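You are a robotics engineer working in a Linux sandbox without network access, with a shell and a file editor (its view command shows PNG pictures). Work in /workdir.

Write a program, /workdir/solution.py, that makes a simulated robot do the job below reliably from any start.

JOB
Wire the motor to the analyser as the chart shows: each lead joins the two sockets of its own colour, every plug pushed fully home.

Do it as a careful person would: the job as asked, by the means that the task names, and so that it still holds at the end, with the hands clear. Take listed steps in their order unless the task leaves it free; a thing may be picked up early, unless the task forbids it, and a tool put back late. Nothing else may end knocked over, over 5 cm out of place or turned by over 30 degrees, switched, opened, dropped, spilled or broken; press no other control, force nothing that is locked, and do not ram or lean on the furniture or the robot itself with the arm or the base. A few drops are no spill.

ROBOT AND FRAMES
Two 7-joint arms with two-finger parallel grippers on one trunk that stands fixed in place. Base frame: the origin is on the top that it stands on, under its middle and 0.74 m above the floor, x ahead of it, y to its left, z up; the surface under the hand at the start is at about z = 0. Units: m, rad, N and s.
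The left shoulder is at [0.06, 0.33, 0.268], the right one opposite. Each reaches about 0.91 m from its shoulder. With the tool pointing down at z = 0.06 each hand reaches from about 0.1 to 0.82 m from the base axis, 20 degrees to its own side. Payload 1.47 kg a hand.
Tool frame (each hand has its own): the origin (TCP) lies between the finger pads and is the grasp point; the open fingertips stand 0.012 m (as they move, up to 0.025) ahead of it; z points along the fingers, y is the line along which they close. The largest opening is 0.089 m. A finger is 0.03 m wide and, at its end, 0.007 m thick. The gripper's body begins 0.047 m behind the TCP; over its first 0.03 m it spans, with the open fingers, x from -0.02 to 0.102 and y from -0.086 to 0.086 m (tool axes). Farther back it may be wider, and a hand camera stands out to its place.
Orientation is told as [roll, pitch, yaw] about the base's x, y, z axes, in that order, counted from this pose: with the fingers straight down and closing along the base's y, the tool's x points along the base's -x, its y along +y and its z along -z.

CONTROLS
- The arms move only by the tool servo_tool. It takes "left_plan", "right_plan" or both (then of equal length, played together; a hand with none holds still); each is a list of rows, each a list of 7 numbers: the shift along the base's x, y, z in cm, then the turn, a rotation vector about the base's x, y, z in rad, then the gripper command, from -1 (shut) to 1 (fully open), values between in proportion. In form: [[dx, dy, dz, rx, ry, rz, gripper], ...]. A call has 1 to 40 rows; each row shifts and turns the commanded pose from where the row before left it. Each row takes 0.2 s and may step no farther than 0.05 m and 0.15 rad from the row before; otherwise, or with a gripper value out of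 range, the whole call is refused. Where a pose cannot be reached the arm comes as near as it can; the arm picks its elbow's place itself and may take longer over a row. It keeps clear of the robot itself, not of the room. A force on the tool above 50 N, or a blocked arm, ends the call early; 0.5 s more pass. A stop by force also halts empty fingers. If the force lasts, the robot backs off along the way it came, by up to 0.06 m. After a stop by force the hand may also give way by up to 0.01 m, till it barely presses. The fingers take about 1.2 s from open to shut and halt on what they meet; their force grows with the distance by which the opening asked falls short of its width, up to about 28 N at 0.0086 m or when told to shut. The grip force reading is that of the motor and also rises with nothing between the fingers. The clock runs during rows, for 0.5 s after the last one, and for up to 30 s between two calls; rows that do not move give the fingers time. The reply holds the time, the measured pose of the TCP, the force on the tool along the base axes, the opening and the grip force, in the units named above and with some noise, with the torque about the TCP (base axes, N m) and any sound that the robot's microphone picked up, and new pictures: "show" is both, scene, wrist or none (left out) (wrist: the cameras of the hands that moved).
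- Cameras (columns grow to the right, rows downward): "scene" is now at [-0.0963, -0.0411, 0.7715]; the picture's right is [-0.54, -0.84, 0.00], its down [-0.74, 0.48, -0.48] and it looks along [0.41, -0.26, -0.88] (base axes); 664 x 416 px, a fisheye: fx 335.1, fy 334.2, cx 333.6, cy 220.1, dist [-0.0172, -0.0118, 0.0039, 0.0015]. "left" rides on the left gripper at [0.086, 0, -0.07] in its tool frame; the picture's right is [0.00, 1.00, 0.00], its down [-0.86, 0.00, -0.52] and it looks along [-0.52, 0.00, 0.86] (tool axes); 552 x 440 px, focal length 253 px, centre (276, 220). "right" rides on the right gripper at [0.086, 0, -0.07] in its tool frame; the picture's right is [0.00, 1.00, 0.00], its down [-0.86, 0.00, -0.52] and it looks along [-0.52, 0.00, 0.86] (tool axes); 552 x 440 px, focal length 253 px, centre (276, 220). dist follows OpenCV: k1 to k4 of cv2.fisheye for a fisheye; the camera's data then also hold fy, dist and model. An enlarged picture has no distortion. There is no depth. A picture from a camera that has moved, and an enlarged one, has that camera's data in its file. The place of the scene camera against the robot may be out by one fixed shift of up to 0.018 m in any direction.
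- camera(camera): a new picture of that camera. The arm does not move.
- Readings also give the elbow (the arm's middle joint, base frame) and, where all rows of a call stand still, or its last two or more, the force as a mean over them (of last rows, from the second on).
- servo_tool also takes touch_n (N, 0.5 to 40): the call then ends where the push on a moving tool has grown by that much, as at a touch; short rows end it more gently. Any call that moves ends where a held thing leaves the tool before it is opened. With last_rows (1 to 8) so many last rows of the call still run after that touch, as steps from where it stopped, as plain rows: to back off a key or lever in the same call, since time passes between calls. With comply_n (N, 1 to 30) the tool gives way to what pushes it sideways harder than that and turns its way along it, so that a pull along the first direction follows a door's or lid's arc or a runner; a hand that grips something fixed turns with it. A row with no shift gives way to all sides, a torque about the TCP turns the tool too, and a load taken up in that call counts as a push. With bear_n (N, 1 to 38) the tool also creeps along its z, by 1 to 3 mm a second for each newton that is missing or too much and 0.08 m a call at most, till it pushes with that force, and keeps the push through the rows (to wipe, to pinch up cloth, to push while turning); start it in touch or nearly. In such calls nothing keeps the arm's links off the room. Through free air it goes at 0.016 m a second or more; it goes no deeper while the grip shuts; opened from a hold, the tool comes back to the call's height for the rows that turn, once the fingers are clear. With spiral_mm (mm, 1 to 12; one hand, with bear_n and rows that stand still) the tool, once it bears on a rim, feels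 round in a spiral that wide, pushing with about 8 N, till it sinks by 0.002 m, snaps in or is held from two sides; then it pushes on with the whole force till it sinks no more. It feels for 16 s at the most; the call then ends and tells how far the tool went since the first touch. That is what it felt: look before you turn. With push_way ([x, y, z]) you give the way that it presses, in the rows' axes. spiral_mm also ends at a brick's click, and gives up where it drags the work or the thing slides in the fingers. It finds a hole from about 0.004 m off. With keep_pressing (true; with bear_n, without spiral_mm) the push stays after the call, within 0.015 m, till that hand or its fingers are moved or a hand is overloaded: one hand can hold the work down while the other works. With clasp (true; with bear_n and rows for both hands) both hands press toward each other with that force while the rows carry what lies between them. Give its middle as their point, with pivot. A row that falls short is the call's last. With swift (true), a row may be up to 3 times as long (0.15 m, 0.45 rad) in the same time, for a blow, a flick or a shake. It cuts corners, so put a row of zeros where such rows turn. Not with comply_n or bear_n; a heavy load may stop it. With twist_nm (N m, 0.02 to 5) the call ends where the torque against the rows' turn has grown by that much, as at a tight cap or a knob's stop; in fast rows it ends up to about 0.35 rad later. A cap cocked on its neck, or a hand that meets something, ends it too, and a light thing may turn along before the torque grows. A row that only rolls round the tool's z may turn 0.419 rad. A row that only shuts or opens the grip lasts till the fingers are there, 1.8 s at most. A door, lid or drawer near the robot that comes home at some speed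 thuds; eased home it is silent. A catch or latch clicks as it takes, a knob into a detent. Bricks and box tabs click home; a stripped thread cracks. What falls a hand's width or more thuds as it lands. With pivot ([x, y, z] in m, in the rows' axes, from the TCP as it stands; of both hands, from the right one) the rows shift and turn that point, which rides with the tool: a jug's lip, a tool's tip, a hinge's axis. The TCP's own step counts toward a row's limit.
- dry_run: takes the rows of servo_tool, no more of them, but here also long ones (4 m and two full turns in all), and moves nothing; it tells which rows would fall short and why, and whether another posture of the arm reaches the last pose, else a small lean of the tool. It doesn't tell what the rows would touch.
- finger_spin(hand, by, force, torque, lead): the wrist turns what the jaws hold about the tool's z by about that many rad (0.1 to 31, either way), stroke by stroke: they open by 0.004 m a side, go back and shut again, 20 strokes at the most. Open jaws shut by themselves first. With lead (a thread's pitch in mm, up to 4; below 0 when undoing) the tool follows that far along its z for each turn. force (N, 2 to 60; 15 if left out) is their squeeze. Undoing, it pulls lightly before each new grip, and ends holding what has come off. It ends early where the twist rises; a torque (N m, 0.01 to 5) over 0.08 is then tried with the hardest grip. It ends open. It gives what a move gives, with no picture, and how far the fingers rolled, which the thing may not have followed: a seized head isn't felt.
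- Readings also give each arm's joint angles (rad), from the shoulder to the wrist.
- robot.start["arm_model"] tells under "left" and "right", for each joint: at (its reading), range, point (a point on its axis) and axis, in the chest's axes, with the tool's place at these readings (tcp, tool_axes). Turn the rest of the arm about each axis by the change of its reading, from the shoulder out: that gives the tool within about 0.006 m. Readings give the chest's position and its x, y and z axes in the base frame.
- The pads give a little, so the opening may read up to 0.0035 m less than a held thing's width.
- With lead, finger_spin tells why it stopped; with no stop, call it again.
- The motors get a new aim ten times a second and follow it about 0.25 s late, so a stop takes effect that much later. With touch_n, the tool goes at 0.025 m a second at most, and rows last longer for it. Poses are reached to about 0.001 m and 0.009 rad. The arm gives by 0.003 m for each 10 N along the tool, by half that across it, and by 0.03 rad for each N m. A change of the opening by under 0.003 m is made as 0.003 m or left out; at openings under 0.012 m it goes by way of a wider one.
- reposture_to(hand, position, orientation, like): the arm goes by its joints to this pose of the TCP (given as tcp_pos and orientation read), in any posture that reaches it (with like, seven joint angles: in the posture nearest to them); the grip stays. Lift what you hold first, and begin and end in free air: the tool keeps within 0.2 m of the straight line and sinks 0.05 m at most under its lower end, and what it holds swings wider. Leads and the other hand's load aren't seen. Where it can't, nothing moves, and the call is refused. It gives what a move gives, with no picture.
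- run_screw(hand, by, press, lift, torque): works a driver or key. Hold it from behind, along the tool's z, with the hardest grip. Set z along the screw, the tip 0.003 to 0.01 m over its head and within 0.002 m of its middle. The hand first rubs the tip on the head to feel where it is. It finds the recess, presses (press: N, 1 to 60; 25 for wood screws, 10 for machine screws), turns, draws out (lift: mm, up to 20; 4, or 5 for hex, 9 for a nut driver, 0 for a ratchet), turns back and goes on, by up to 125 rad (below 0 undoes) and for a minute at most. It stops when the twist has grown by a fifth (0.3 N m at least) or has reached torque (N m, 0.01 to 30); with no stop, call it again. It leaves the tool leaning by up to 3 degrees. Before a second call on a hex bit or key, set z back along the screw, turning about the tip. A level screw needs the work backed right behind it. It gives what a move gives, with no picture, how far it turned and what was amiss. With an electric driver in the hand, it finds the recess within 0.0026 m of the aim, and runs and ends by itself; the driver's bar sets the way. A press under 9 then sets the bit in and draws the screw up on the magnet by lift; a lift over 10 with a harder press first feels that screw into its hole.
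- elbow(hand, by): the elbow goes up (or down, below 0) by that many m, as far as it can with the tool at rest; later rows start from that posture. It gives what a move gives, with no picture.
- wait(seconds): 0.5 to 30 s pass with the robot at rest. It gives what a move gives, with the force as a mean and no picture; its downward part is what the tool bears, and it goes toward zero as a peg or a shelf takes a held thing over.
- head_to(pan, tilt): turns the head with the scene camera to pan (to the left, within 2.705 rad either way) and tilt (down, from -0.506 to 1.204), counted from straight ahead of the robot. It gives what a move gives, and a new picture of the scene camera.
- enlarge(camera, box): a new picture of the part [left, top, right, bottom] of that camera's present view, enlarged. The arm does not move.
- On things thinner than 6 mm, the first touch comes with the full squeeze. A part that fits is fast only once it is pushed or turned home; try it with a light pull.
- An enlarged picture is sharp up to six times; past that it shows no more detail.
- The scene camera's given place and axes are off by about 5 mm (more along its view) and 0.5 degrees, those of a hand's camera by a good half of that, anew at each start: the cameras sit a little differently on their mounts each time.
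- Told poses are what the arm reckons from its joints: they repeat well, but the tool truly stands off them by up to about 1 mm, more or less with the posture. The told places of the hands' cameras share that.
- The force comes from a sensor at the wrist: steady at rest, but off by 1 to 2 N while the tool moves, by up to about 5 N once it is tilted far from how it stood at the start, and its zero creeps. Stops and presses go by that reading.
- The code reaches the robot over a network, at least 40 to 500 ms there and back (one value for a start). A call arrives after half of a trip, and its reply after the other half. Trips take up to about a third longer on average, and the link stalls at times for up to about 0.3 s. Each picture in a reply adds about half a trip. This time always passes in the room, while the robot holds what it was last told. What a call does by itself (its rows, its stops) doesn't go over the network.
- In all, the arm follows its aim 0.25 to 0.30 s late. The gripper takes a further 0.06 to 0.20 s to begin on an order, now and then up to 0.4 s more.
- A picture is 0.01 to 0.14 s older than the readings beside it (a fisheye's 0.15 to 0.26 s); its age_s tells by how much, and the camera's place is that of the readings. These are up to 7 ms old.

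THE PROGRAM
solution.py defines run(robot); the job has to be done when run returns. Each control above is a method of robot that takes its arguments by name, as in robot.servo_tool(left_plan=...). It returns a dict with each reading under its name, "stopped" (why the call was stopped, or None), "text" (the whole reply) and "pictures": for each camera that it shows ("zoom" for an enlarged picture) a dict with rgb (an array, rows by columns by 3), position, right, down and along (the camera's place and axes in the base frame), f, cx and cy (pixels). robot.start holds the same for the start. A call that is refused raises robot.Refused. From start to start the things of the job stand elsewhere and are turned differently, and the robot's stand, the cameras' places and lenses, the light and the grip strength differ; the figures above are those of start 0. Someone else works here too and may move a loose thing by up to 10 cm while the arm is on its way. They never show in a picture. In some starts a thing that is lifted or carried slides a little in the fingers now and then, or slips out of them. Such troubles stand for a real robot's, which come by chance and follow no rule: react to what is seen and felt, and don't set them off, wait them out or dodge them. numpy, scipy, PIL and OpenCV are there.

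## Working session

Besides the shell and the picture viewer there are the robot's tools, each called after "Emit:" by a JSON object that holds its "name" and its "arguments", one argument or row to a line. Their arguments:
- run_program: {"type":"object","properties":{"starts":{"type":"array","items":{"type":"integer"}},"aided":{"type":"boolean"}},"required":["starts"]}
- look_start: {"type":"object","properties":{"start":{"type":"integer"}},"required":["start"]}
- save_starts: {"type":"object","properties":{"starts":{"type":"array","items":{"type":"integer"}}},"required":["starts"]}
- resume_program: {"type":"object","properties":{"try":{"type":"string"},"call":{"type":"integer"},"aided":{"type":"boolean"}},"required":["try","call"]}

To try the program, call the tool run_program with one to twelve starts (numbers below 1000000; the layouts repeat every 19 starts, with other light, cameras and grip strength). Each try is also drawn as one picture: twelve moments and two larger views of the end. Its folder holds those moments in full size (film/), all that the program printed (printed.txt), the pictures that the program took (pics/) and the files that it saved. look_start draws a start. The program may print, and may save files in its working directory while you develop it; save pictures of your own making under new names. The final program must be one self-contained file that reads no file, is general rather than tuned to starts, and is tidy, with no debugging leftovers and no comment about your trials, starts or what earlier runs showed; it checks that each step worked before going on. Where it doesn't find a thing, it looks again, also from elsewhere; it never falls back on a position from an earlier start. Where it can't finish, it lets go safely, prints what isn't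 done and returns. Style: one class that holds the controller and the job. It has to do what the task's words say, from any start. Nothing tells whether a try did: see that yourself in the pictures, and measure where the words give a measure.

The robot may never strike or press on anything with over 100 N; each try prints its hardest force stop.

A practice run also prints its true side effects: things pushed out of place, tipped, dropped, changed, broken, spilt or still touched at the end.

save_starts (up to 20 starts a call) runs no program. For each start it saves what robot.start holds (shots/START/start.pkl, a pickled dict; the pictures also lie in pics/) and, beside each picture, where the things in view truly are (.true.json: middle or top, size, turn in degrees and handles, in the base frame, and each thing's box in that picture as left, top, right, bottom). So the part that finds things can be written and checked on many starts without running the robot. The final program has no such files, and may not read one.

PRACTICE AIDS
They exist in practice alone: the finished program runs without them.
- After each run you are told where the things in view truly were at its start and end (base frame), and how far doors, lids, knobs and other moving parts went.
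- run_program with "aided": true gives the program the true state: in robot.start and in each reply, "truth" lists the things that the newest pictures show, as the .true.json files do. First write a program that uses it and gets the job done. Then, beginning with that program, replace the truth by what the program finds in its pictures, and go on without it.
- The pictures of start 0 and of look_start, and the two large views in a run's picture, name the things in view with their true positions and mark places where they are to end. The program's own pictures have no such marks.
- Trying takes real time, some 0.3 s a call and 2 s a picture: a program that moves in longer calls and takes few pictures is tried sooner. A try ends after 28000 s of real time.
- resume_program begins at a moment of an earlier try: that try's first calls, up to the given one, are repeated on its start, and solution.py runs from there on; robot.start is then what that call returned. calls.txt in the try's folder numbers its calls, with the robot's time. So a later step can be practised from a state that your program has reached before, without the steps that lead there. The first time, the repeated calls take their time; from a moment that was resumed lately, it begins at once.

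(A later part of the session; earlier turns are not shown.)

```bash
cd /workdir; ls; wc -l dev/parts/*.py; cat dev/parts/00_head.py dev/parts/05_things.py dev/parts/10_geometry.py dev/parts/20_class.py
```

```text
__pycache__
build.sh
ca.py
dev
fk.sh
fl.py
l.sh
lg.sh
mont.py
ov.py
pics
runs
sc.py
shots
show.py
solution.py
start0
tmp
   56 dev/parts/00_head.py
   64 dev/parts/05_things.py
  105 dev/parts/10_geometry.py
   25 dev/parts/12_views.py
  214 dev/parts/14_vision.py
  119 dev/parts/16_plugs.py
   30 dev/parts/20_class.py
  238 dev/parts/30_arm.py
   33 dev/parts/40_look.py
  110 dev/parts/45_survey.py
  143 dev/parts/50_find.py
  126 dev/parts/55_plan.py
  130 dev/parts/58_lead.py
  156 dev/parts/60_handle.py
   82 dev/parts/70_job.py
 1631 total
"""Wires the motor to the analyser: every lead into the two sockets of its colour."""
from itertools import islice, permutations, product
from types import SimpleNamespace

import cv2
import numpy as np
from scipy.spatial.transform import Rotation

HANDS = ("left", "right")
UP = np.array([0.0, 0.0, 1.0])
STILL = np.zeros(6)

# How hard the arm holds the tool against a push from below and from the side (N/m).
STIFFNESS, SIDE_STIFFNESS = 2700, 8000

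# The arm at zero angles, from its shoulder.
MIRROR = {"left": -1.0, "right": 1.0}
ELBOW = np.array([0.0525, 0.0, 0.293])
WRIST = np.array([-0.025, 0.0, 0.6355])
TCP = np.array([-0.101, 0.0, 0.8823])
JOINT_POINTS = np.array([[0, 0, 0], [0, 0, 0], [0, 0, 0], ELBOW, WRIST, WRIST, TCP])
TOOL_AT_ZERO = np.diag([-1.0, -1.0, 1.0])
TOOL_DOWN = np.diag([-1.0, 1.0, -1.0])
PARKED = np.array([0.5, -0.2, -0.45, 1.7, -0.1, 1.65, -1.5])

# Balls that fill the links (link, x, y, z, radius) and the gripper's body (tool x, y, z, radius).
LINK_BALLS = np.array([
    [0, 0, 0, -0.245, 0.065], [0, 0, 0, -0.19, 0.052], [0, 0, 0, -0.14, 0.052],
    [1, 0, 0, -0.08, 0.054], [1, 0, 0, 0, 0.056], [1, 0, 0.05, 0, 0.052],
    [2, 0, 0.09, 0, 0.055], [2, 0, 0.09, 0.06, 0.052], [2, 0, 0.085, 0.125, 0.055],
    [2, 0, 0.01, 0.135, 0.054], [2, 0, 0, 0.19, 0.05],
    [3, 0.015, 0, 0.24, 0.052], [3, 0.0525, 0, 0.293, 0.054],
    [4, 0.0525, -0.075, 0.293, 0.052], [4, 0.015, -0.075, 0.345, 0.05],
    [4, -0.025, -0.07, 0.395, 0.052], [4, -0.025, -0.01, 0.41, 0.048],
    [5, -0.025, 0, 0.47, 0.044], [5, -0.025, -0.01, 0.52, 0.046],
    [5, -0.025, -0.045, 0.575, 0.04], [5, -0.025, -0.055, 0.6355, 0.044],
    [6, -0.025, 0, 0.6355, 0.046], [6, -0.101, 0, 0.62, 0.046],
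    [6, -0.09, 0, 0.665, 0.048], [6, -0.101, 0, 0.71, 0.043]])
HAND_BALLS = np.array([
    [0, 0.018, -0.135, 0.039], [0, -0.018, -0.135, 0.039], [0, 0.022, -0.1, 0.036], [0, -0.022, -0.1, 0.036],
    [0, 0.024, -0.068, 0.033], [0, -0.024, -0.068, 0.033], [0, 0.05, -0.165, 0.012], [0, -0.05, -0.165, 0.012],
    [-0.046, 0, -0.095, 0.018], [-0.046, 0, -0.11, 0.018], [0.093, 0, -0.082, 0.021], [0.06, 0, -0.105, 0.014],
    [0, 0.055, -0.045, 0.014], [0, -0.055, -0.045, 0.014], [0, 0.03, -0.028, 0.016], [0, -0.03, -0.028, 0.016]])
BULK = np.vstack([HAND_BALLS, [0, 0, -0.18, 0.055], [0, 0, -0.26, 0.065]])
BALL_LINK = np.r_[LINK_BALLS[:, 0].astype(int), np.full(len(HAND_BALLS), 7)]
BALL_RADIUS = np.r_[LINK_BALLS[:, 4], HAND_BALLS[:, 3]]
BALL_MARGIN = np.where(BALL_LINK < 7, 0.02, 0.006)
SELF_PAIRS = np.nonzero((BALL_LINK[:, None] <= 2) & (BALL_LINK[None, :] >= 5))

# The gripper: the middles of the pads' round tip corners, and balls that fill a finger (y from its pad).
FULL_WIDTH = 0.0888
PAD_CORNERS = np.array([[-0.011, 0.0, 0.021], [0.011, 0.0, 0.021]])
FINGER_BALLS = np.array([[x, 0.0045, z, 0.0045] for x in (-0.011, 0, 0.011) for z in (0.021, 0.012, 0.002, -0.01)]
                        + [[0, 0.008, z, 0.009] for z in (0.003, -0.008)])
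CAMERA_PLACE = np.array([0.086, 0.0, -0.07])

# The camera post between the arms, and the height below which cords may arch.
POST_BOXES = [((-0.05, -0.05, 0), (0.045, 0.05, 0.05)), ((-0.1, -0.035, 0.05), (0.068, 0.035, 0.115)),
              ((-0.16, -0.035, 0.1), (0.02, 0.035, 0.9))]
CORD_HEIGHT = 0.16

# The rig, from the middle of its foot: x away from the row of sockets, y toward the motor.
FACE = 0.044
ROW = -0.037
ROUND_SOCKETS = {"motor": (0.125, 0.095, 0.065), "analyser": (-0.064, -0.094, -0.124)}
FLAT_SOCKETS = {"motor": 0.0325, "analyser": -0.032}
RIG_BOXES = [((-0.072, -0.155, 0), (0.072, 0.155, 0.008)), ((-0.063, -0.146, 0), (0.06, 0.146, FACE)),
             ((0.005, 0.05, 0), (0.06, 0.15, 0.053))]

# The chart: half its width, the length of its board, and how far that leans back.
CHART_HALF, CHART_LENGTH, CHART_LEAN = 0.21, 0.283, 0.36

# Hue of each paint in degrees: where it starts, is sure, stops being sure and ends.
HUES = {"blue": (190, 203, 240, 255), "yellow": (37, 43, 64, 74), "orange": (4, 10, 33, 39),
        "gold": (15, 28, 62, 80), "green": (85, 105, 170, 185)}
PHASES = ("blue", "yellow", "orange")

LEADS = ("yellow", "black", "blue", "orange")
PIN = {"black": 0.009, "blue": 0.014, "yellow": 0.014, "orange": 0.014}

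# A plug in its socket: body and boot.
STANDING_BOXES = [((-0.0065, -0.0075, 0), (0.0065, 0.0075, 0.024)), ((-0.004, -0.004, 0), (0.004, 0.004, 0.036))]

# Each hand serves the block on its own side.
BLOCK = {"left": "motor", "right": "analyser"}
OTHER = {"left": "right", "right": "left"}
SIDE = {"left": 1.0, "right": -1.0}

# Places round the rig, in its axes, at which a lost plug is looked for.
HIDING_PLACES = np.array([(-0.1, 0.1, 0), (-0.1, -0.1, 0), (0.05, 0.2, 0), (0.05, -0.2, 0), (0.08, 0, 0),
                          (-0.15, 0.3, 0), (-0.15, -0.3, 0)])

# How far edges are looked for, step by step, from a rough and from a good guess.
ROUGH = (0.008, 0.006, 0.005, 0.004, 0.003, 0.002, 0.0012)
NEAR = (0.004, 0.003, 0.002, 0.0012, 0.0008)

# The grip for putting a plug in: the angle between fingers and pin, and the TCP in the plug's axes.
SLANT = 0.61
GRIP_PLACE = np.array([0.011, 0.0, -0.031])

# Where the free plug of a lifted lead is to hang, and the room that it and its cord take.
CATCH_PLACE = np.array([0.25, 0.0, 0.26])
HANGING_BOX = (-0.01, -0.01, -0.02), (0.01, 0.01, 0.22)

# A hand's swing is the direction of its camera's side, from straight ahead toward its own side. These are the range
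# in which it catches with ease, and the swings for holding a lead and for looking at it that are tried in turn.
CATCH_SWINGS = (0.9, 1.5)
FIRST_SWINGS = ((1.57, 1.4), (1.8, 1.0), (1.35, 1.7))

# Heights of the TCP: at the end of a lift, when crossing the row of sockets, and when waiting behind it.
LIFTED, CROSSING, WAITING = 0.42, 0.27, 0.18

# The distance between two hands on one lead at which the cord is slack and the hands are clear of each other.
SPAN = 0.22

# How far across the row from where a hole is seen the pin is tried, one after the other.
DITHER = (0, 0.0013, -0.0013, 0.0026, -0.0026, 0.0039, -0.0039, 0.0006, -0.0006)

AMPLE = 0.006
MOST_SETBACKS = 12

def unit(v):
    v = np.asarray(v, float)
    return v / np.maximum(np.linalg.norm(v, axis=-1, keepdims=True), 1e-12)


def about(axis, angle):
    """Rotation matrices about the x, y or z axis (0, 1, 2), for any array of angles."""
    angle = np.asarray(angle, float)
    out = np.zeros(angle.shape + (3, 3))
    i, j = (axis + 1) % 3, (axis + 2) % 3
    out[..., axis, axis] = 1
    out[..., i, i] = out[..., j, j] = np.cos(angle)
    out[..., j, i] = np.sin(angle)
    out[..., i, j] = -out[..., j, i]
    return out


def apply(R, v):
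    return (R @ np.asarray(v, float)[..., None])[..., 0]


def turned(vector):
    return Rotation.from_rotvec(vector).as_matrix()


def turn_between(a, b):
    return Rotation.from_matrix(b @ a.T).as_rotvec()


def joined(outer, inner):
    """The pose `inner`, given in the axes of the pose `outer`, in those that `outer` is given in."""
    return outer[0] + outer[1] @ inner[0], outer[1] @ inner[1]


def inverse(pose):
    return -pose[1].T @ pose[0], pose[1].T


def raised(pose, height):
    return pose[0] + height * UP, pose[1]


def above(pose, height):
    return np.r_[pose[0][:2], height], pose[1]


def between(start, end, part):
    return start[0] + part * (end[0] - start[0]), turned(part * turn_between(start[1], end[1])) @ start[1]


def wrapped(angle):
    return (angle + np.pi) % (2 * np.pi) - np.pi


def beyond(values, limits):
    return values - np.clip(values, *limits)


def heading(v):
    return np.arctan2(v[1], v[0])


def tool_axes(yaw, lean):
    """Fingers leaning toward the camera's side, which faces the robot at yaw 0."""
    return about(2, yaw) @ about(1, lean) @ TOOL_DOWN


def nearest_hands(point):
    return HANDS if point[1] > 0 else HANDS[::-1]


def best_of(plans):
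    """The first plan with ample room, else the roomiest one that has any."""
    best = None
    for plan in plans:
        if plan.room > (best.room + 0.002 if best else 0):
            best = plan
            if best.room > AMPLE:
                break
    return best


def box(low, high, origin=(0, 0, 0), axes=np.eye(3)):
    low, high = np.array(low, float), np.array(high, float)
    return origin + axes @ (low + high) / 2, axes, (high - low) / 2


def box_gap(points, boxes):
    """Signed distance from each point to the nearest box."""
    gap = np.full(points.shape[:-1], np.inf)
    for centre, axes, half in boxes:
        out = np.abs((points - centre) @ axes) - half
        gap = np.minimum(gap, np.sqrt((np.maximum(out, 0) ** 2).sum(-1)) + np.minimum(out.max(-1), 0))
    return gap


def steps(poses, shift, turn):
    """The straight way through the poses in short steps, without the first pose."""
    out = []
    for start, end in zip(poses, poses[1:]):
        length = max(np.linalg.norm(end[0] - start[0]) / shift, np.linalg.norm(turn_between(start[1], end[1])) / turn)
        n = int(np.ceil(max(length, 1e-6)))
        out += [between(start, end, part) for part in np.arange(1, n + 1) / n]
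    return out

class Wiring:
    def __init__(self, robot):
        self.robot = robot
        self.troubles = (RuntimeError, ValueError, cv2.error, robot.Refused)
        self.now = robot.start
        model = robot.start["arm_model"]
        self.shoulder = {h: np.add(robot.start["chest position"], model[h]["point"][0]) for h in HANDS}
        self.limits = {h: np.array(model[h]["range"]) for h in HANDS}
        self.opening = {h: FULL_WIDTH for h in HANDS}
        self.snapped = False
        self.random = np.random.default_rng(0)
        self.grips = dict.fromkeys(HANDS)
        self.dangling = []
        self.mount_error = {camera: np.zeros(6) for camera in (*HANDS, "scene")}
        self.last_view = {camera: self.as_view(camera, robot.start["pictures"][camera]) for camera in HANDS}
        self.room = [box(low, high) for low, high in POST_BOXES]
        self.rig = None
        self.sockets = {}
        self.plugged = []
        self.loose = {}
        self.setbacks = dict.fromkeys(LEADS, 0)
        self.tried = []

    def open_sockets(self, lead):
        return [(lead, block) for block in ROUND_SOCKETS if (lead, block) not in self.plugged]

    def socket_pose(self, name, rig=None):
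        origin, axes = rig or self.rig
        return origin + axes @ (ROW, self.sockets[name], FACE), axes
```

```bash
cd /workdir; cat dev/parts/30_arm.py dev/parts/55_plan.py
```

```text
    # ------------------------------------------------------------------ arm model

    def frames(self, hand, q):
        q = np.asarray(q, float)
        R = np.broadcast_to(np.eye(3), q.shape[:-1] + (3, 3))
        t = np.broadcast_to(self.shoulder[hand], q.shape[:-1] + (3,))
        Rs, ts = [R], [t]
        for i, point in enumerate(JOINT_POINTS):
            after = R @ (about(1, q[..., i]) if i % 2 else about(2, MIRROR[hand] * q[..., i]))
            t = t + (R - after) @ point
            R = after
            Rs.append(R)
            ts.append(t)
        return np.stack(Rs, -3), np.stack(ts, -2)

    def forward(self, hand, q):
        R, t = self.frames(hand, q)
        return R[..., 7, :, :] @ TCP + t[..., 7, :], R[..., 7, :, :] @ TOOL_AT_ZERO

    def balls(self, hand, q):
        R, t = self.frames(hand, q)
        local = np.vstack([LINK_BALLS[:, 1:4] * [1, MIRROR[hand], 1], TCP + HAND_BALLS[:, :3] @ TOOL_AT_ZERO])
        return apply(R[..., BALL_LINK, :, :], local) + t[..., BALL_LINK, :]

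    def postures(self, hand, p, R, step=0.06):
        """All sets of joint angles that reach a pose, sampled along the last joint."""
        s = MIRROR[hand]
        low, high = self.limits[hand].T
        q7 = np.tile(np.arange(low[6], high[6], step), 4)
        branch, flip = np.repeat([[1, -1, 1, -1], [1, 1, -1, -1]], len(q7) // 4, axis=1)
        R6 = R @ TOOL_AT_ZERO @ about(2, -s * q7)
        reach = p + R6 @ (WRIST - TCP) - self.shoulder[hand]
        fore = WRIST - ELBOW
        a, b = np.linalg.norm(ELBOW), np.linalg.norm(fore)
        with np.errstate(invalid="ignore", divide="ignore"):
            q4 = np.arccos(((reach ** 2).sum(1) - a * a - b * b) / (2 * a * b))
            q4 += np.arctan2(ELBOW[0], ELBOW[2]) - np.arctan2(fore[0], fore[2])
            R4 = about(1, q4)
            u0, u = unit(ELBOW + R4 @ fore), unit(reach)
            cos = (R4[:, :, 2] * u0).sum(1)
            n0 = unit(R4[:, :, 2] - cos[:, None] * u0)
            along = (R6[:, :, 1] * u).sum(1)
            across = unit(R6[:, :, 1] - along[:, None] * u)
            c = -cos * along / np.sqrt((1 - cos ** 2) * (1 - along ** 2))
            n = c[:, None] * across + (branch * np.sqrt(1 - c * c))[:, None] * np.cross(u, across)
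        R3 = np.stack([u, n, np.cross(u, n)], -1) @ np.stack([u0, n0, np.cross(u0, n0)], -2)
        rest = np.swapaxes(R3 @ R4, 1, 2) @ R6
        q = np.column_stack([
            s * np.arctan2(flip * R3[:, 1, 2], flip * R3[:, 0, 2]), flip * np.arccos(np.clip(R3[:, 2, 2], -1, 1)),
            s * np.arctan2(flip * R3[:, 2, 1], -flip * R3[:, 2, 0]), q4,
            s * np.arctan2(-rest[:, 0, 1], rest[:, 1, 1]), np.arctan2(-rest[:, 2, 0], rest[:, 2, 2]), q7])
        return q[((q > low) & (q < high)).all(1)]

    def jacobian(self, hand, q):
        """The tool's pose in postures q, and how each joint shifts and turns it."""
        Rs, ts = self.frames(hand, q)
        tcp = Rs[..., 7, :, :] @ TCP + ts[..., 7, :]
        axes = np.stack([Rs[..., i, :, 1] if i % 2 else MIRROR[hand] * Rs[..., i, :, 2] for i in range(7)], -2)
        points = apply(Rs[..., :7, :, :], JOINT_POINTS) + ts[..., :7, :]
        return tcp, Rs[..., 7, :, :] @ TOOL_AT_ZERO, np.concatenate([np.cross(axes, tcp[..., None, :] - points), axes], -1)

    def follow(self, hand, q, p, R):
        """The least joint motion from the postures q to a near pose, as the robot's servo makes it."""
        for _ in range(2):
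            tcp, axes, Jt = self.jacobian(hand, q)
            D = R @ np.swapaxes(axes, -1, -2)
            turn = (D - np.swapaxes(D, -1, -2))[..., [2, 0, 1], [1, 2, 0]] / 2
            miss = np.concatenate([p - tcp, turn], -1)[..., None]
            q = q + (Jt @ np.linalg.solve(np.swapaxes(Jt, -1, -2) @ Jt + 1e-5 * np.eye(6), miss))[..., 0]
        return q

    def play_left(self, hand, q):
        """How far postures are from the joints' ends, on the scale of a clearance."""
        low, high = self.limits[hand].T
        return 0.15 * (np.minimum(q - low, high - q).min(-1) - 0.04)

    def deftness(self, hand, q):
        """How far postures are from those in which the tool cannot move every way, on the scale of a clearance."""
        Jt = self.jacobian(hand, q)[2] * (1, 1, 1, 0.2, 0.2, 0.2)
        weakest = np.sqrt(np.abs(np.linalg.eigvalsh(np.swapaxes(Jt, -1, -2) @ Jt)[..., 0]))
        return np.minimum(0.4 * (weakest - 0.035), self.play_left(hand, q) - 0.006)

    def standing_plugs(self):
        return [box(*corners, *self.socket_pose(socket)) for socket in self.plugged for corners in STANDING_BOXES]

    def obstacles(self):
        rig = [box(low, high, *self.rig) for low, high in RIG_BOXES] if self.rig else []
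        return self.room + rig + self.standing_plugs()

    def clearance(self, hand, q, floor=0.0, alone=False):
        """Room to spare in postures q (m): to the world, the other arm and the arm itself."""
        balls = self.balls(hand, q)
        moving = BALL_LINK >= 2
        centres, reach = balls[..., moving, :], (BALL_RADIUS + BALL_MARGIN)[moving]
        others = self.balls(OTHER[hand], self.joints(OTHER[hand]))
        apart = (centres ** 2).sum(-1)[..., None] - 2 * centres @ others.T + (others ** 2).sum(-1)
        gap = np.minimum(box_gap(centres, self.obstacles()), (np.sqrt(apart) - BALL_RADIUS - 0.02).min(-1) + alone)
        gap = np.minimum(gap, centres[..., 2] - floor * (BALL_LINK[moving] >= 5))
        i, j = SELF_PAIRS
        own = np.linalg.norm(balls[..., i, :] - balls[..., j, :], axis=-1) - BALL_RADIUS[i] - BALL_RADIUS[j] - 0.01
        return np.minimum((gap - reach).min(-1), own.min(-1))

    def trace(self, hand, q, poses, leeway=0.0, alone=False):
        """Plays a way of the tool from the postures q. Gives the postures at its end and the least room on it.

        Poses out of reach count as a lack of room, and so do, less the leeway, joints that near their ends or race.
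        """
        q = np.array(q, float, ndmin=2)
        least = self.clearance(hand, q, alone=alone)
        for p, R in steps(poses, 0.035, 0.2):
            live = np.flatnonzero(least > -0.03)
            if not len(live):
                break
            after = self.follow(hand, q[live], p, R)
            ease = np.minimum(0.2 * (0.55 - np.abs(after - q[live]).max(-1)), self.play_left(hand, after))
            reach = 0.1 - 50 * np.linalg.norm(self.forward(hand, after)[0] - p, axis=-1)
            least[live] = np.min([least[live], ease + leeway, reach, self.clearance(hand, after, alone=alone)], 0)
            q[live] = after
        return q, least

    def free_air(self, hand, q):
        """Clearance of a hand that has to stay above the cords and away from a hanging lead."""
        p, R = self.forward(hand, q)
        tips = p + 0.005 * R[..., 2]
        fingers = np.minimum(box_gap(tips, self.obstacles()) - 0.045, tips[..., 2] - 0.02 - CORD_HEIGHT)
        parts = np.concatenate([self.balls(hand, q), tips[..., None, :]], -2)
        cord = (box_gap(parts, self.dangling) - np.r_[BALL_RADIUS, 0.055]).min(-1)
        return np.min([self.clearance(hand, q, CORD_HEIGHT - 0.02), fingers, cord, self.play_left(hand, q)], 0)

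    def route(self, hand, start, goal):
        """Postures to pass on a free way by the joints, or None."""
        t = np.linspace(0, 1, 16)[:, None, None]
        need = min(0.005, *(self.free_air(hand, np.array([start, goal])) - 0.004))
        if self.free_air(hand, start + 0.5 * np.r_[t, t + 1] * (goal - start)).min() >= need:
            return [goal]
        for spread in (0.1, 0.25, 0.5, 0.9):
            share = self.random.uniform(0, 1, (80, 7))
            vias = (1 - share) * (start + goal) / 2 + share * PARKED + self.random.normal(0, spread, (80, 7))
            vias = vias[self.free_air(hand, vias) > 0.015]
            for end in (start, goal):
                vias = vias[self.free_air(hand, end + t * (vias - end)).min(0) >= need]
            if len(vias):
                length = np.abs(vias - start).max(1) + np.abs(vias - goal).max(1)
                return [vias[length.argmin()], goal]
        return None

    # ------------------------------------------------------------------ moving

    def joints(self, hand):
        return np.array(self.now[hand + "_joint angles"])

    def pose(self, hand):
        turn = Rotation.from_euler("xyz", self.now[hand + "_orientation"]).as_matrix()
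        return np.array(self.now[hand + "_tcp_pos"]), turn @ TOOL_DOWN

    def force(self, hand):
        return np.array(self.now[hand + "_ft_force"])

    def width(self, hand):
        return self.now[hand + "_width"]

    def play(self, hand, rows, **options):
        """Runs rows of shift (m) and turn. Returns why they were stopped, if they were."""
        grip = float(np.clip(2 * self.opening[hand] / FULL_WIDTH - 1, -1, 1))
        rows = [[float(x) for x in (*np.multiply(row[:3], 100), *row[3:], grip)] for row in rows]
        for first in range(0, len(rows), 40):
            self.now = self.robot.servo_tool(**{hand + "_plan": rows[first:first + 40]}, **options)
            self.snapped |= "snap" in self.now["text"]
            if self.now["stopped"]:
                break
        return self.now["stopped"]

    def is_free(self, hand, *poses):
        """Whether the tool can go through the poses from where it is."""
        room = self.trace(hand, self.joints(hand), [self.pose(hand), *poses], leeway=0.06)[1][0]
        return room >= min(-0.008, self.clearance(hand, self.joints(hand)) - 0.002)

    def glide(self, hand, *poses, pace=0.03, touch=None):
        """Moves the tool through the poses if its way is free. Tells whether it met something, when it feels."""
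        if not self.is_free(hand, *poses):
            raise RuntimeError("the arm's way is not free")
        poses = [self.pose(hand), *poses]
        way = poses[:1] + steps(poses, pace, min(0.14, 8 * pace))
        rows = [np.r_[p1 - p0, turn_between(R0, R1)] for (p0, R0), (p1, R1) in zip(way, way[1:])]
        stopped = self.play(hand, rows, **({"touch_n": touch} if touch else {}))
        if stopped and touch and "as much as was asked" in stopped:
            return True
        if stopped:
            raise RuntimeError(stopped)
        if np.linalg.norm(self.pose(hand)[0] - poses[-1][0]) > 0.015:
            raise RuntimeError("the arm fell short")
        return False

    def shift(self, hand, by, **options):
        p, R = self.pose(hand)
        return self.glide(hand, (p + by, R), **options)

    def set_opening(self, hand, width):
        self.opening[hand] = width
        self.play(hand, [STILL] * 2)

    def travel(self, hand, goal):
        """Takes a hand to a posture through free air."""
        way = self.route(hand, self.joints(hand), goal)
        if way is None:
            raise RuntimeError("no free way for the arm")
        for end in way:
            start = self.joints(hand)
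            t = np.linspace(0, 1, 13)[:, None]
            tips = self.forward(hand, start + t * (end - start))[0]
            bow = np.linalg.norm(tips - tips[0] - t * (tips[-1] - tips[0]), axis=1).max()
            sag = min(tips[0, 2], tips[-1, 2]) - tips[:, 2].min()
            parts = int(np.ceil(np.sqrt(max(bow / 0.15, sag / 0.035, 1e-6))))
            for q in np.linspace(start, end, parts + 1)[1:]:
                p, R = self.forward(hand, q)
                angles = Rotation.from_matrix(R @ TOOL_DOWN).as_euler("xyz")
                self.now = self.robot.reposture_to(
                    hand=hand, position=p.tolist(), orientation=angles.tolist(), like=q.tolist())
                if self.now["stopped"]:
                    raise RuntimeError(self.now["stopped"])

    def park(self, hand):
        if np.abs(self.joints(hand) - PARKED)[:6].max() > 0.1:
            self.travel(hand, np.r_[PARKED[:6], np.clip(self.joints(hand)[6], -2.6, 2.6)])

    def easiest(self, hand, postures, spare):
        """How good postures are: roomy first, then near to where the arm is."""
        away = np.abs(postures - self.joints(hand))
        return np.minimum(spare, 0.03) - 0.004 * away[:, :6].max(1) - 0.001 * away.sum(1)

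    def go_to(self, hand, p, R):
        postures = self.postures(hand, p, R)
        spare = self.free_air(hand, postures)
        if not (spare > 0).any():
            return False
        postures, spare = postures[spare > 0], spare[spare > 0]
        return self.attempt(self.travel, hand, postures[self.easiest(hand, postures, spare).argmax()])

    # ------------------------------------------------------------------ planning

    def finger_room(self, tool, opening, boxes):
        """Room between the fingers at a pose and the table or boxes."""
        local = np.vstack([(FINGER_BALLS[:, :3] + (0, opening / 2, 0)) * (1, side, 1) for side in (-1, 1)])
        centres = tool[0] + local @ tool[1].T
        return (np.minimum(box_gap(centres, boxes), centres[:, 2]) - np.tile(FINGER_BALLS[:, 3], 2)).min()

    def top_grip(self, plug, manner):
        """The tool's pose for taking a loose plug from above in a manner, as deep as there is room; or None."""
        turn, lean, opening = manner
        R = tool_axes(heading(plug[1][:, 2]) + turn, lean)
        ends = PAD_CORNERS @ R.T
        p = plug[0] - 0.013 * plug[1][:, 2] - ends.mean(0) + np.ptp(ends[:, 2]) / 4 * UP
        tools = [(p + height * UP, R) for height in np.arange(-0.005, 0.0045, 0.0005)]
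        return next((tool for tool in tools if self.finger_room(tool, opening, self.obstacles()) > 0.001), None)

    def tries_at(self, lead, plug):
        """The manners in which a plug has been tried where it lies now."""
        return [manner for name, manner, p in self.tried if name == lead and np.linalg.norm(p - plug[0]) < 0.02]

    def pick_options(self, lead):
        """The grips on a lead's loose plugs: the least tried first, then those that are clear of other plugs."""
        options = []
        for plug, view in self.loose[lead]:
            neighbours = [box((-0.007, -0.0085, -0.03), (0.007, 0.0085, 0.01), *pose)
                          for plugs in self.loose.values() for pose, _ in plugs if pose is not plug]
            tries = self.tries_at(lead, plug)
            for manner in product((np.pi, 0), (0, 0.35, -0.35, 0.7, -0.7), (0.032, 0.023)):
                tool = self.top_grip(plug, manner)
                if tool and manner not in tries:
                    crowding = max(0.003 - self.finger_room(raised(tool, 0.003), manner[2], neighbours), 0)
                    cost = len(tries) + 100 * crowding + 0.3 * abs(manner[1]) - 10 * manner[2] + 20 * tool[0][2]
                    options.append((cost, plug, view, manner, tool))
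        return [option[1:] for option in sorted(options, key=lambda option: option[0])]

    def pick_plans(self, lead):
        """Plans that bring a hand over a loose plug, down to it and up again with the whole lead."""
        for plug, view, manner, tool in self.pick_options(lead):
            for hand in nearest_hands(plug[0]):
                postures = self.postures(hand, *tool, step=0.12)
                room = np.minimum(self.clearance(hand, postures), self.deftness(hand, postures))
                postures, room = postures[room > 0], room[room > 0]
                starts, down = self.trace(hand, postures, [tool, above(tool, CORD_HEIGHT + 0.04)])
                up = self.trace(hand, starts, [above(tool, CORD_HEIGHT + 0.04), self.lifted(hand, tool)])[1]
                room = np.min([room, down, up, self.free_air(hand, starts)], 0)
                if (room > 0).any():
                    best = self.easiest(hand, starts, 3 * room).argmax()
                    yield SimpleNamespace(plug=plug, view=view, manner=manner, hand=hand, start=starts[best], room=room[best])

    def lifted(self, hand, tool):
        """A pose over a grip from which the whole lead hangs, drawn a little toward easy reach."""
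        easy = np.array([0.33, 0.25 * SIDE[hand], 0])
        return above((0.75 * tool[0] + 0.25 * easy, tool[1]), LIFTED)

    def seats(self, hand, socket):
        """Poses that a plug may have in a socket, with the gripper behind the row."""
        p, R = self.socket_pose(socket)
        swings = (0,) if socket[0] == "black" else (0, 0.3, -0.3, 0.6, -0.6)
        return [(p, R @ pin_down(SIDE[hand] * swing)) for swing in swings]

    def lane(self, tool):
        """Poses that lead from a socket backward and up. Coming in by them, the hand pushes arched cords aside."""
        p, R = over = raised(tool, 0.03)
        tips, upright = p + 0.03 * R[:, 2], turned(0.5 * R[:, 1])
        places = tips + upright @ (p - tips) + np.arange(0.03, 0.125, 0.01)[:, None] * unit(R[:, 0] * (1, 1, 0))
        room = (box_gap(places[:, None] + BULK[:, :3] @ (upright @ R).T, self.room) - BULK[:, 3]).min(-1)
        entry = places[max((room > 0.015).sum() - 1, 0)], upright @ R
        return [over, entry, raised(entry, 0.09)]

    def ways_in(self, hand, postures, start, held, socket):
        """Plans that go from postures at a pose to a socket, with the room that each posture leaves."""
        for seat in self.seats(hand, socket):
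            end = joined(seat, inverse(held))
            over, entry, _ = self.lane(end)
            way = [above(entry, np.clip(start[0][2], WAITING, CROSSING)), entry, over]
            seated, rooms = self.trace(hand, postures, [start, *way, end], alone=True)
            rooms = np.minimum(rooms, self.deftness(hand, seated))
            if self.finger_room(end, 0.015, self.standing_plugs()) > -0.001:
                yield SimpleNamespace(seat=seat, way=way, rooms=rooms, room=rooms.max(initial=-1))

    def get_ready(self, hand, lead, *ways):
        """Takes a hand to the start of the first way that it can go, and on to a lead's socket. Gives that way."""
        for way in ways:
            postures = self.postures(hand, *way[0], step=0.1)
            ends, rooms = self.trace(hand, postures, way)
            rooms = np.min([rooms, self.free_air(hand, postures), self.deftness(hand, postures)], 0)
            if lead and (rooms > 0).any():
                plan = best_of(self.ways_in(hand, ends, way[-1], good_hold(), (lead, BLOCK[hand])))
                rooms = np.minimum(rooms, plan.rooms if plan else -1)
            if (rooms > 0).any():
                self.travel(hand, postures[self.easiest(hand, postures, 3 * rooms).argmax()])
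                return way
        raise RuntimeError("the %s hand has no posture for its next moves" % hand)

    def holding_axes(self, hand, swing, lean):
        """The tool's axes with its body swung and leaning to the hand's own side, and the held cord leaving inward."""
        flipped = pitch_of(self.grips[hand].held[1]) < 0
        return tool_axes(np.pi + SIDE[hand] * swing, -lean) @ about(2, np.pi * flipped)

    def holding_pose(self, hand, swing=np.pi / 2):
        """The pose from which a held lead hangs with its free plug at the catching place."""
        R = self.holding_axes(hand, swing, 0.25)
        return CATCH_PLACE - free_end((np.zeros(3), R), self.grips[hand].held), R

    def turning(self, hand, start, end):
        """Poses that take a holding hand from one swing to another, round the lower plug."""
        return [self.holding_pose(hand, swing) for swing in np.linspace(start, end, 1 + int(np.ceil(abs(end - start) / 0.25)))]

    def turning_range(self, hand, start):
        """The least and the greatest swing that a holding hand can turn to with ease."""
        free = [start]
        for end in np.arange(0.3, 2.6, 0.2):
            q, room = self.trace(hand, self.joints(hand), self.turning(hand, start, end), alone=True)
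            free += [end] * bool(min(room, self.deftness(hand, q)) > 0)
        return min(free), max(free)

    def giving_pose(self, hand):
        """The pose in which a hand lets go of its end of a lead, when the other one holds it up."""
        return CATCH_PLACE + (0, 0.13 * SIDE[hand], 0.17), self.holding_axes(hand, np.pi / 2, 0.5)

    def waiting_pose(self, hand, socket):
        """Where a hand holds its plug while the other one works at a socket."""
        p, R = self.socket_pose(socket)
        return above((p + R @ (0.07, 0.17 * SIDE[hand], 0), R @ tool_axes(np.pi + SIDE[hand] * 1.3, -0.5)), WAITING)
```

```bash
cd /workdir; cat dev/parts/58_lead.py dev/parts/70_job.py
```

```text
    # ------------------------------------------------------------------ handling a lead

    def shut(self, hand, held, chances):
        """Shuts the fingers on a plug. The grip has so many chances of putting the plug in."""
        self.set_opening(hand, 0.0)
        self.grips[hand] = SimpleNamespace(held=held, width=self.width(hand), chances=chances)
        if self.width(hand) < 0.003:
            raise RuntimeError("the %s hand has shut on nothing" % hand)

    def let_go(self, hand):
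        self.grips[hand] = None
        self.set_opening(hand, max(self.width(hand) + 0.006, 0.019))

    def carry(self, hand, *poses):
        if self.glide(hand, *poses, pace=0.02, touch=10):
            raise RuntimeError("the %s hand or its lead is caught" % hand)

    def together(self, goals):
        """Moves hands that hold one lead to their goals by turns, so that the cord stays slack."""
        ways = {hand: steps([self.pose(hand), goal], 0.05, 0.5) for hand, goal in goals.items()}
        while any(ways.values()):
            hand = min((hand for hand in ways if ways[hand]), key=lambda hand: (
                not self.is_free(hand, ways[hand][0]), abs(np.linalg.norm(ways[hand][0][0] - self.pose(OTHER[hand])[0]) - SPAN)))
            if np.linalg.norm(ways[hand][0][0] - self.pose(OTHER[hand])[0]) > SPAN + 0.11:
                raise RuntimeError("the hands cannot move on without straining the lead")
            self.carry(hand, ways[hand].pop(0))

    def pick_up(self, lead):
        """Takes one of a lead's loose plugs from above and lifts the lead clear."""
        if all(len(self.tries_at(lead, plug)) > 1 for plug, _ in self.loose[lead]):
            self.search_for(lead)
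        for _ in range(3):
            plan = best_of(islice(self.pick_plans(lead), 6))
            if plan is None:
                self.tried += [(lead, None, plug[0]) for plug, _ in self.loose[lead]]
                raise RuntimeError("no %s plug can be reached" % lead)
            hand = plan.hand
            self.park(OTHER[hand])
            self.set_opening(hand, plan.manner[2])
            self.travel(hand, plan.start)
            view = self.zoom(hand, plan.plug[0], 0.2)
            plug = self.spot([view, plan.view], lead, plan.plug)
            if plug is None or np.linalg.norm(plug[0] - plan.plug[0]) < 0.015:
                break
            self.loose[lead] = [(plug, view)]
        self.tried.append((lead, plan.manner, plan.plug[0]))
        tool = plug and self.top_grip(plug, plan.manner)
        if tool is None:
            raise RuntimeError("the %s plug is not free where it was seen" % lead)
        self.glide(hand, above(tool, CORD_HEIGHT), pace=0.02)
        self.glide(hand, tool, pace=0.005, touch=7)
        self.shut(hand, joined(inverse(self.pose(hand)), plug), 0)
        self.carry(hand, above(tool, CORD_HEIGHT + 0.04), self.lifted(hand, tool))

    def tip_out(self, hand):
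        """Turns the held plug's cord end downward, so that a loop that is hooked over it slides off."""
        for swing in (-1.57, -1.2, -1.9, 0.5, 2.6):
            if self.go_to(hand, np.array([0.3, 0.08 * SIDE[hand], 0.62]), self.holding_axes(hand, swing, -1.3)):
                self.now = self.robot.wait(seconds=2)
                return

    def present(self, holder, lead):
        """Hangs a held lead so that the other hand can take its free plug. Gives that plug and the holder's swing."""
        hand = OTHER[holder]
        turn, side = FIRST_SWINGS[self.setbacks[lead] % len(FIRST_SWINGS)]
        holding = self.holding_pose(holder, turn)
        if np.linalg.norm(self.pose(holder)[0] - holding[0]) > 0.01:
            self.park(hand)
            self.get_ready(holder, lead if self.grips[holder].chances > 0 else None, [holding, self.giving_pose(holder)])
        self.dangling = [box(*HANGING_BOX, CATCH_PLACE)]
        for last in (False, False, True):
            plug = self.hanging_plug(hand, lead, SIDE[hand] * side) or self.hanging_plug(hand, lead, SIDE[hand] * side)
            if plug is None:
                self.park(hand)
                self.tip_out(holder)
                raise RuntimeError("the %s plug is not seen hanging at the catching place" % lead)
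            swings, costs = facings(hand, lead, plug)
            turns = np.clip(turn + beyond(swings, CATCH_SWINGS), *self.turning_range(holder, turn))
            goal = turns[(costs + np.abs(beyond(swings + turn - turns, CATCH_SWINGS)) + 0.2 * np.abs(turns - turn)).argmin()]
            if last or abs(goal - turn) < 0.2:
                return plug, turn
            self.park(hand)
            self.carry(holder, *self.turning(holder, turn, goal))
            turn = goal

    def catch(self, holder, lead):
        """Takes the free plug of a held lead with the other hand, in the grip for putting it in."""
        hand = OTHER[holder]
        self.set_opening(hand, FULL_WIDTH)
        plug, turn = self.present(holder, lead)
        self.dangling = [box(*HANGING_BOX, plug[0])]
        swings, costs = facings(hand, lead, plug)
        swings = swings[np.argsort(costs + np.abs(swings - np.mean(CATCH_SWINGS)))]
        swings = [*swings[:5], np.clip(swings[0], 0.85, 1.7)]
        easy = catching_way((CATCH_PLACE, pin_down(SIDE[hand] * 1.3)))[1]
        before, tool, _ = self.get_ready(hand, lead, *([*catching_way(faced(plug, SIDE[hand] * swing), most), easy]
                                                       for swing in swings for most in (0.5, 0.25, 0.1)))
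        self.glide(hand, before, tool, pace=0.01)
        self.glide(hand, tool)
        self.set_opening(hand, 0.03)
        p, R = joined(inverse(self.pose(hand)), plug)
        self.shut(hand, (p * (1, 0, 1), about(1, pitch_of(R))), 2)
        self.carry(hand, easy)
        if abs(self.width(hand) - (0.017 if lead == "black" else 0.013)) > 0.0013:
            self.let_go(hand)
            self.set_opening(hand, FULL_WIDTH)
            self.shift(hand, (0, 0.1 * SIDE[hand], 0))
            raise RuntimeError("the fingers have not shut squarely on the hanging %s plug" % lead)
        self.carry(holder, *self.turning(holder, turn, np.pi / 2))
        if abs(pitch_of(R) - SLANT) > 0.35:
            self.grips[hand].chances = self.grips[holder].chances = 0
            raise RuntimeError("the %s plug is caught askew" % lead)

    def hand_over(self, hand):
        """Leaves the lead to the other hand, lowering the plug that is let go to near where it will hang."""
        if not self.attempt(self.together, {hand: self.giving_pose(hand), OTHER[hand]: self.holding_pose(OTHER[hand])}):
            hand = min(HANDS, key=lambda hand: self.pose(hand)[0][2])
        self.let_go(hand)
        self.set_opening(hand, FULL_WIDTH)
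        self.shift(hand, (0, 0.06 * SIDE[hand], 0))

    def put_down(self, hand):
        """Lays a held plug on the table beside the rig."""
        if self.grips[OTHER[hand]]:
            self.hand_over(hand)
        else:
            place = self.rig[0] + self.rig[1] @ (ROW, 0.24 * SIDE[hand], 0), self.pose(hand)[1]
            self.carry(hand, above(place, self.pose(hand)[0][2]))
            self.glide(hand, above(place, 0.06), pace=0.01, touch=6)

    # ------------------------------------------------------------------ the job

    def take_stock(self):
        """Checks the rig's place and finds the loose plugs in an overview."""
        views = self.overview()
        rig, share = self.fit_rig(views, self.rig)
        if share < 0.3:
            rig, share = self.fit_rig(views, self.find_rig(self.see("scene")), ROUGH)
        if np.linalg.norm(rig[0] - self.rig[0]) > 0.003:
            self.rig = rig[0] * (1, 1, 0), about(2, heading(rig[1][:, 0]))
        for lead in LEADS:
            found = [(share, pose, view) for view in views if self.open_sockets(lead)
                     for share, pose in self.loose_plugs([view], lead, np.array([0.25, 0, 0]), (0.32, 0.52))]
            self.loose[lead] = [f[1:] for f in distinct(sorted(found, key=lambda f: -f[0]), lambda f: f[1])[:2]]

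    def next_lead(self):
        """The lead to go on with: one that lies on top. Setbacks put it off."""
        waiting = [lead for lead in LEADS if self.open_sockets(lead) and self.setbacks[lead] < MOST_SETBACKS]
        return min(waiting, default=None, key=lambda lead: self.setbacks[lead] // 3 + 1.1 * self.is_covered(lead))

    def advance(self, lead):
        """Takes the step that the state of a lead calls for."""
        holding = sorted((hand for hand in HANDS if self.grips[hand]), key=lambda hand: self.pose(hand)[0][2])
        unfit = [hand for hand in holding if self.grips[hand].chances <= 0]
        served = [hand for hand in HANDS if (lead, BLOCK[hand]) in self.plugged]
        if served and (unfit or not holding):
            self.unplug(served[0], lead)
        elif not holding:
            self.pick_up(lead)
        elif len(holding) == 1 and not served:
            self.catch(holding[0], lead)
        elif unfit:
            self.hand_over(unfit[-1])
        else:
            self.insert(holding[0], lead)

    def check_hands(self):
        """Notes plugs that have slipped in the fingers or out of them, and brings low hands back up."""
        self.dangling = []
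        for hand, grip in self.grips.items():
            if grip and self.width(hand) < 0.003:
                self.attempt(self.let_go, hand)
            elif grip and abs(self.width(hand) - grip.width) > 0.002:
                grip.chances = 0
            self.attempt(self.withdraw, hand)

    def wire(self, lead):
        """Goes on with a lead till it is in, is in neither hand, or has had too many setbacks."""
        while self.open_sockets(lead) and self.setbacks[lead] < MOST_SETBACKS:
            self.setbacks[lead] += not self.attempt(self.advance, lead)
            self.check_hands()
            if not any(self.grips.values()):
                return
        for hand in HANDS:
            if self.grips[hand]:
                self.attempt(self.put_down, hand)
                self.attempt(self.let_go, hand)
                self.attempt(self.withdraw, hand)

    def attempt(self, step, *arguments):
        """Runs a step and tells whether it worked."""
        try:
            step(*arguments)
        except self.troubles as trouble:
            print("setback:", trouble)
            return False
        return True

    def run(self):
        if any(self.attempt(self.survey) for _ in range(3)):
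            while any(self.attempt(self.take_stock) for _ in range(3)) and self.next_lead():
                self.wire(self.next_lead())
        for hand in HANDS:
            self.attempt(self.park, hand)
        for lead in LEADS:
            for socket in self.open_sockets(lead):
                print("not done: the %s plug in the %s" % socket)


def run(robot):
    Wiring(robot).run()
```

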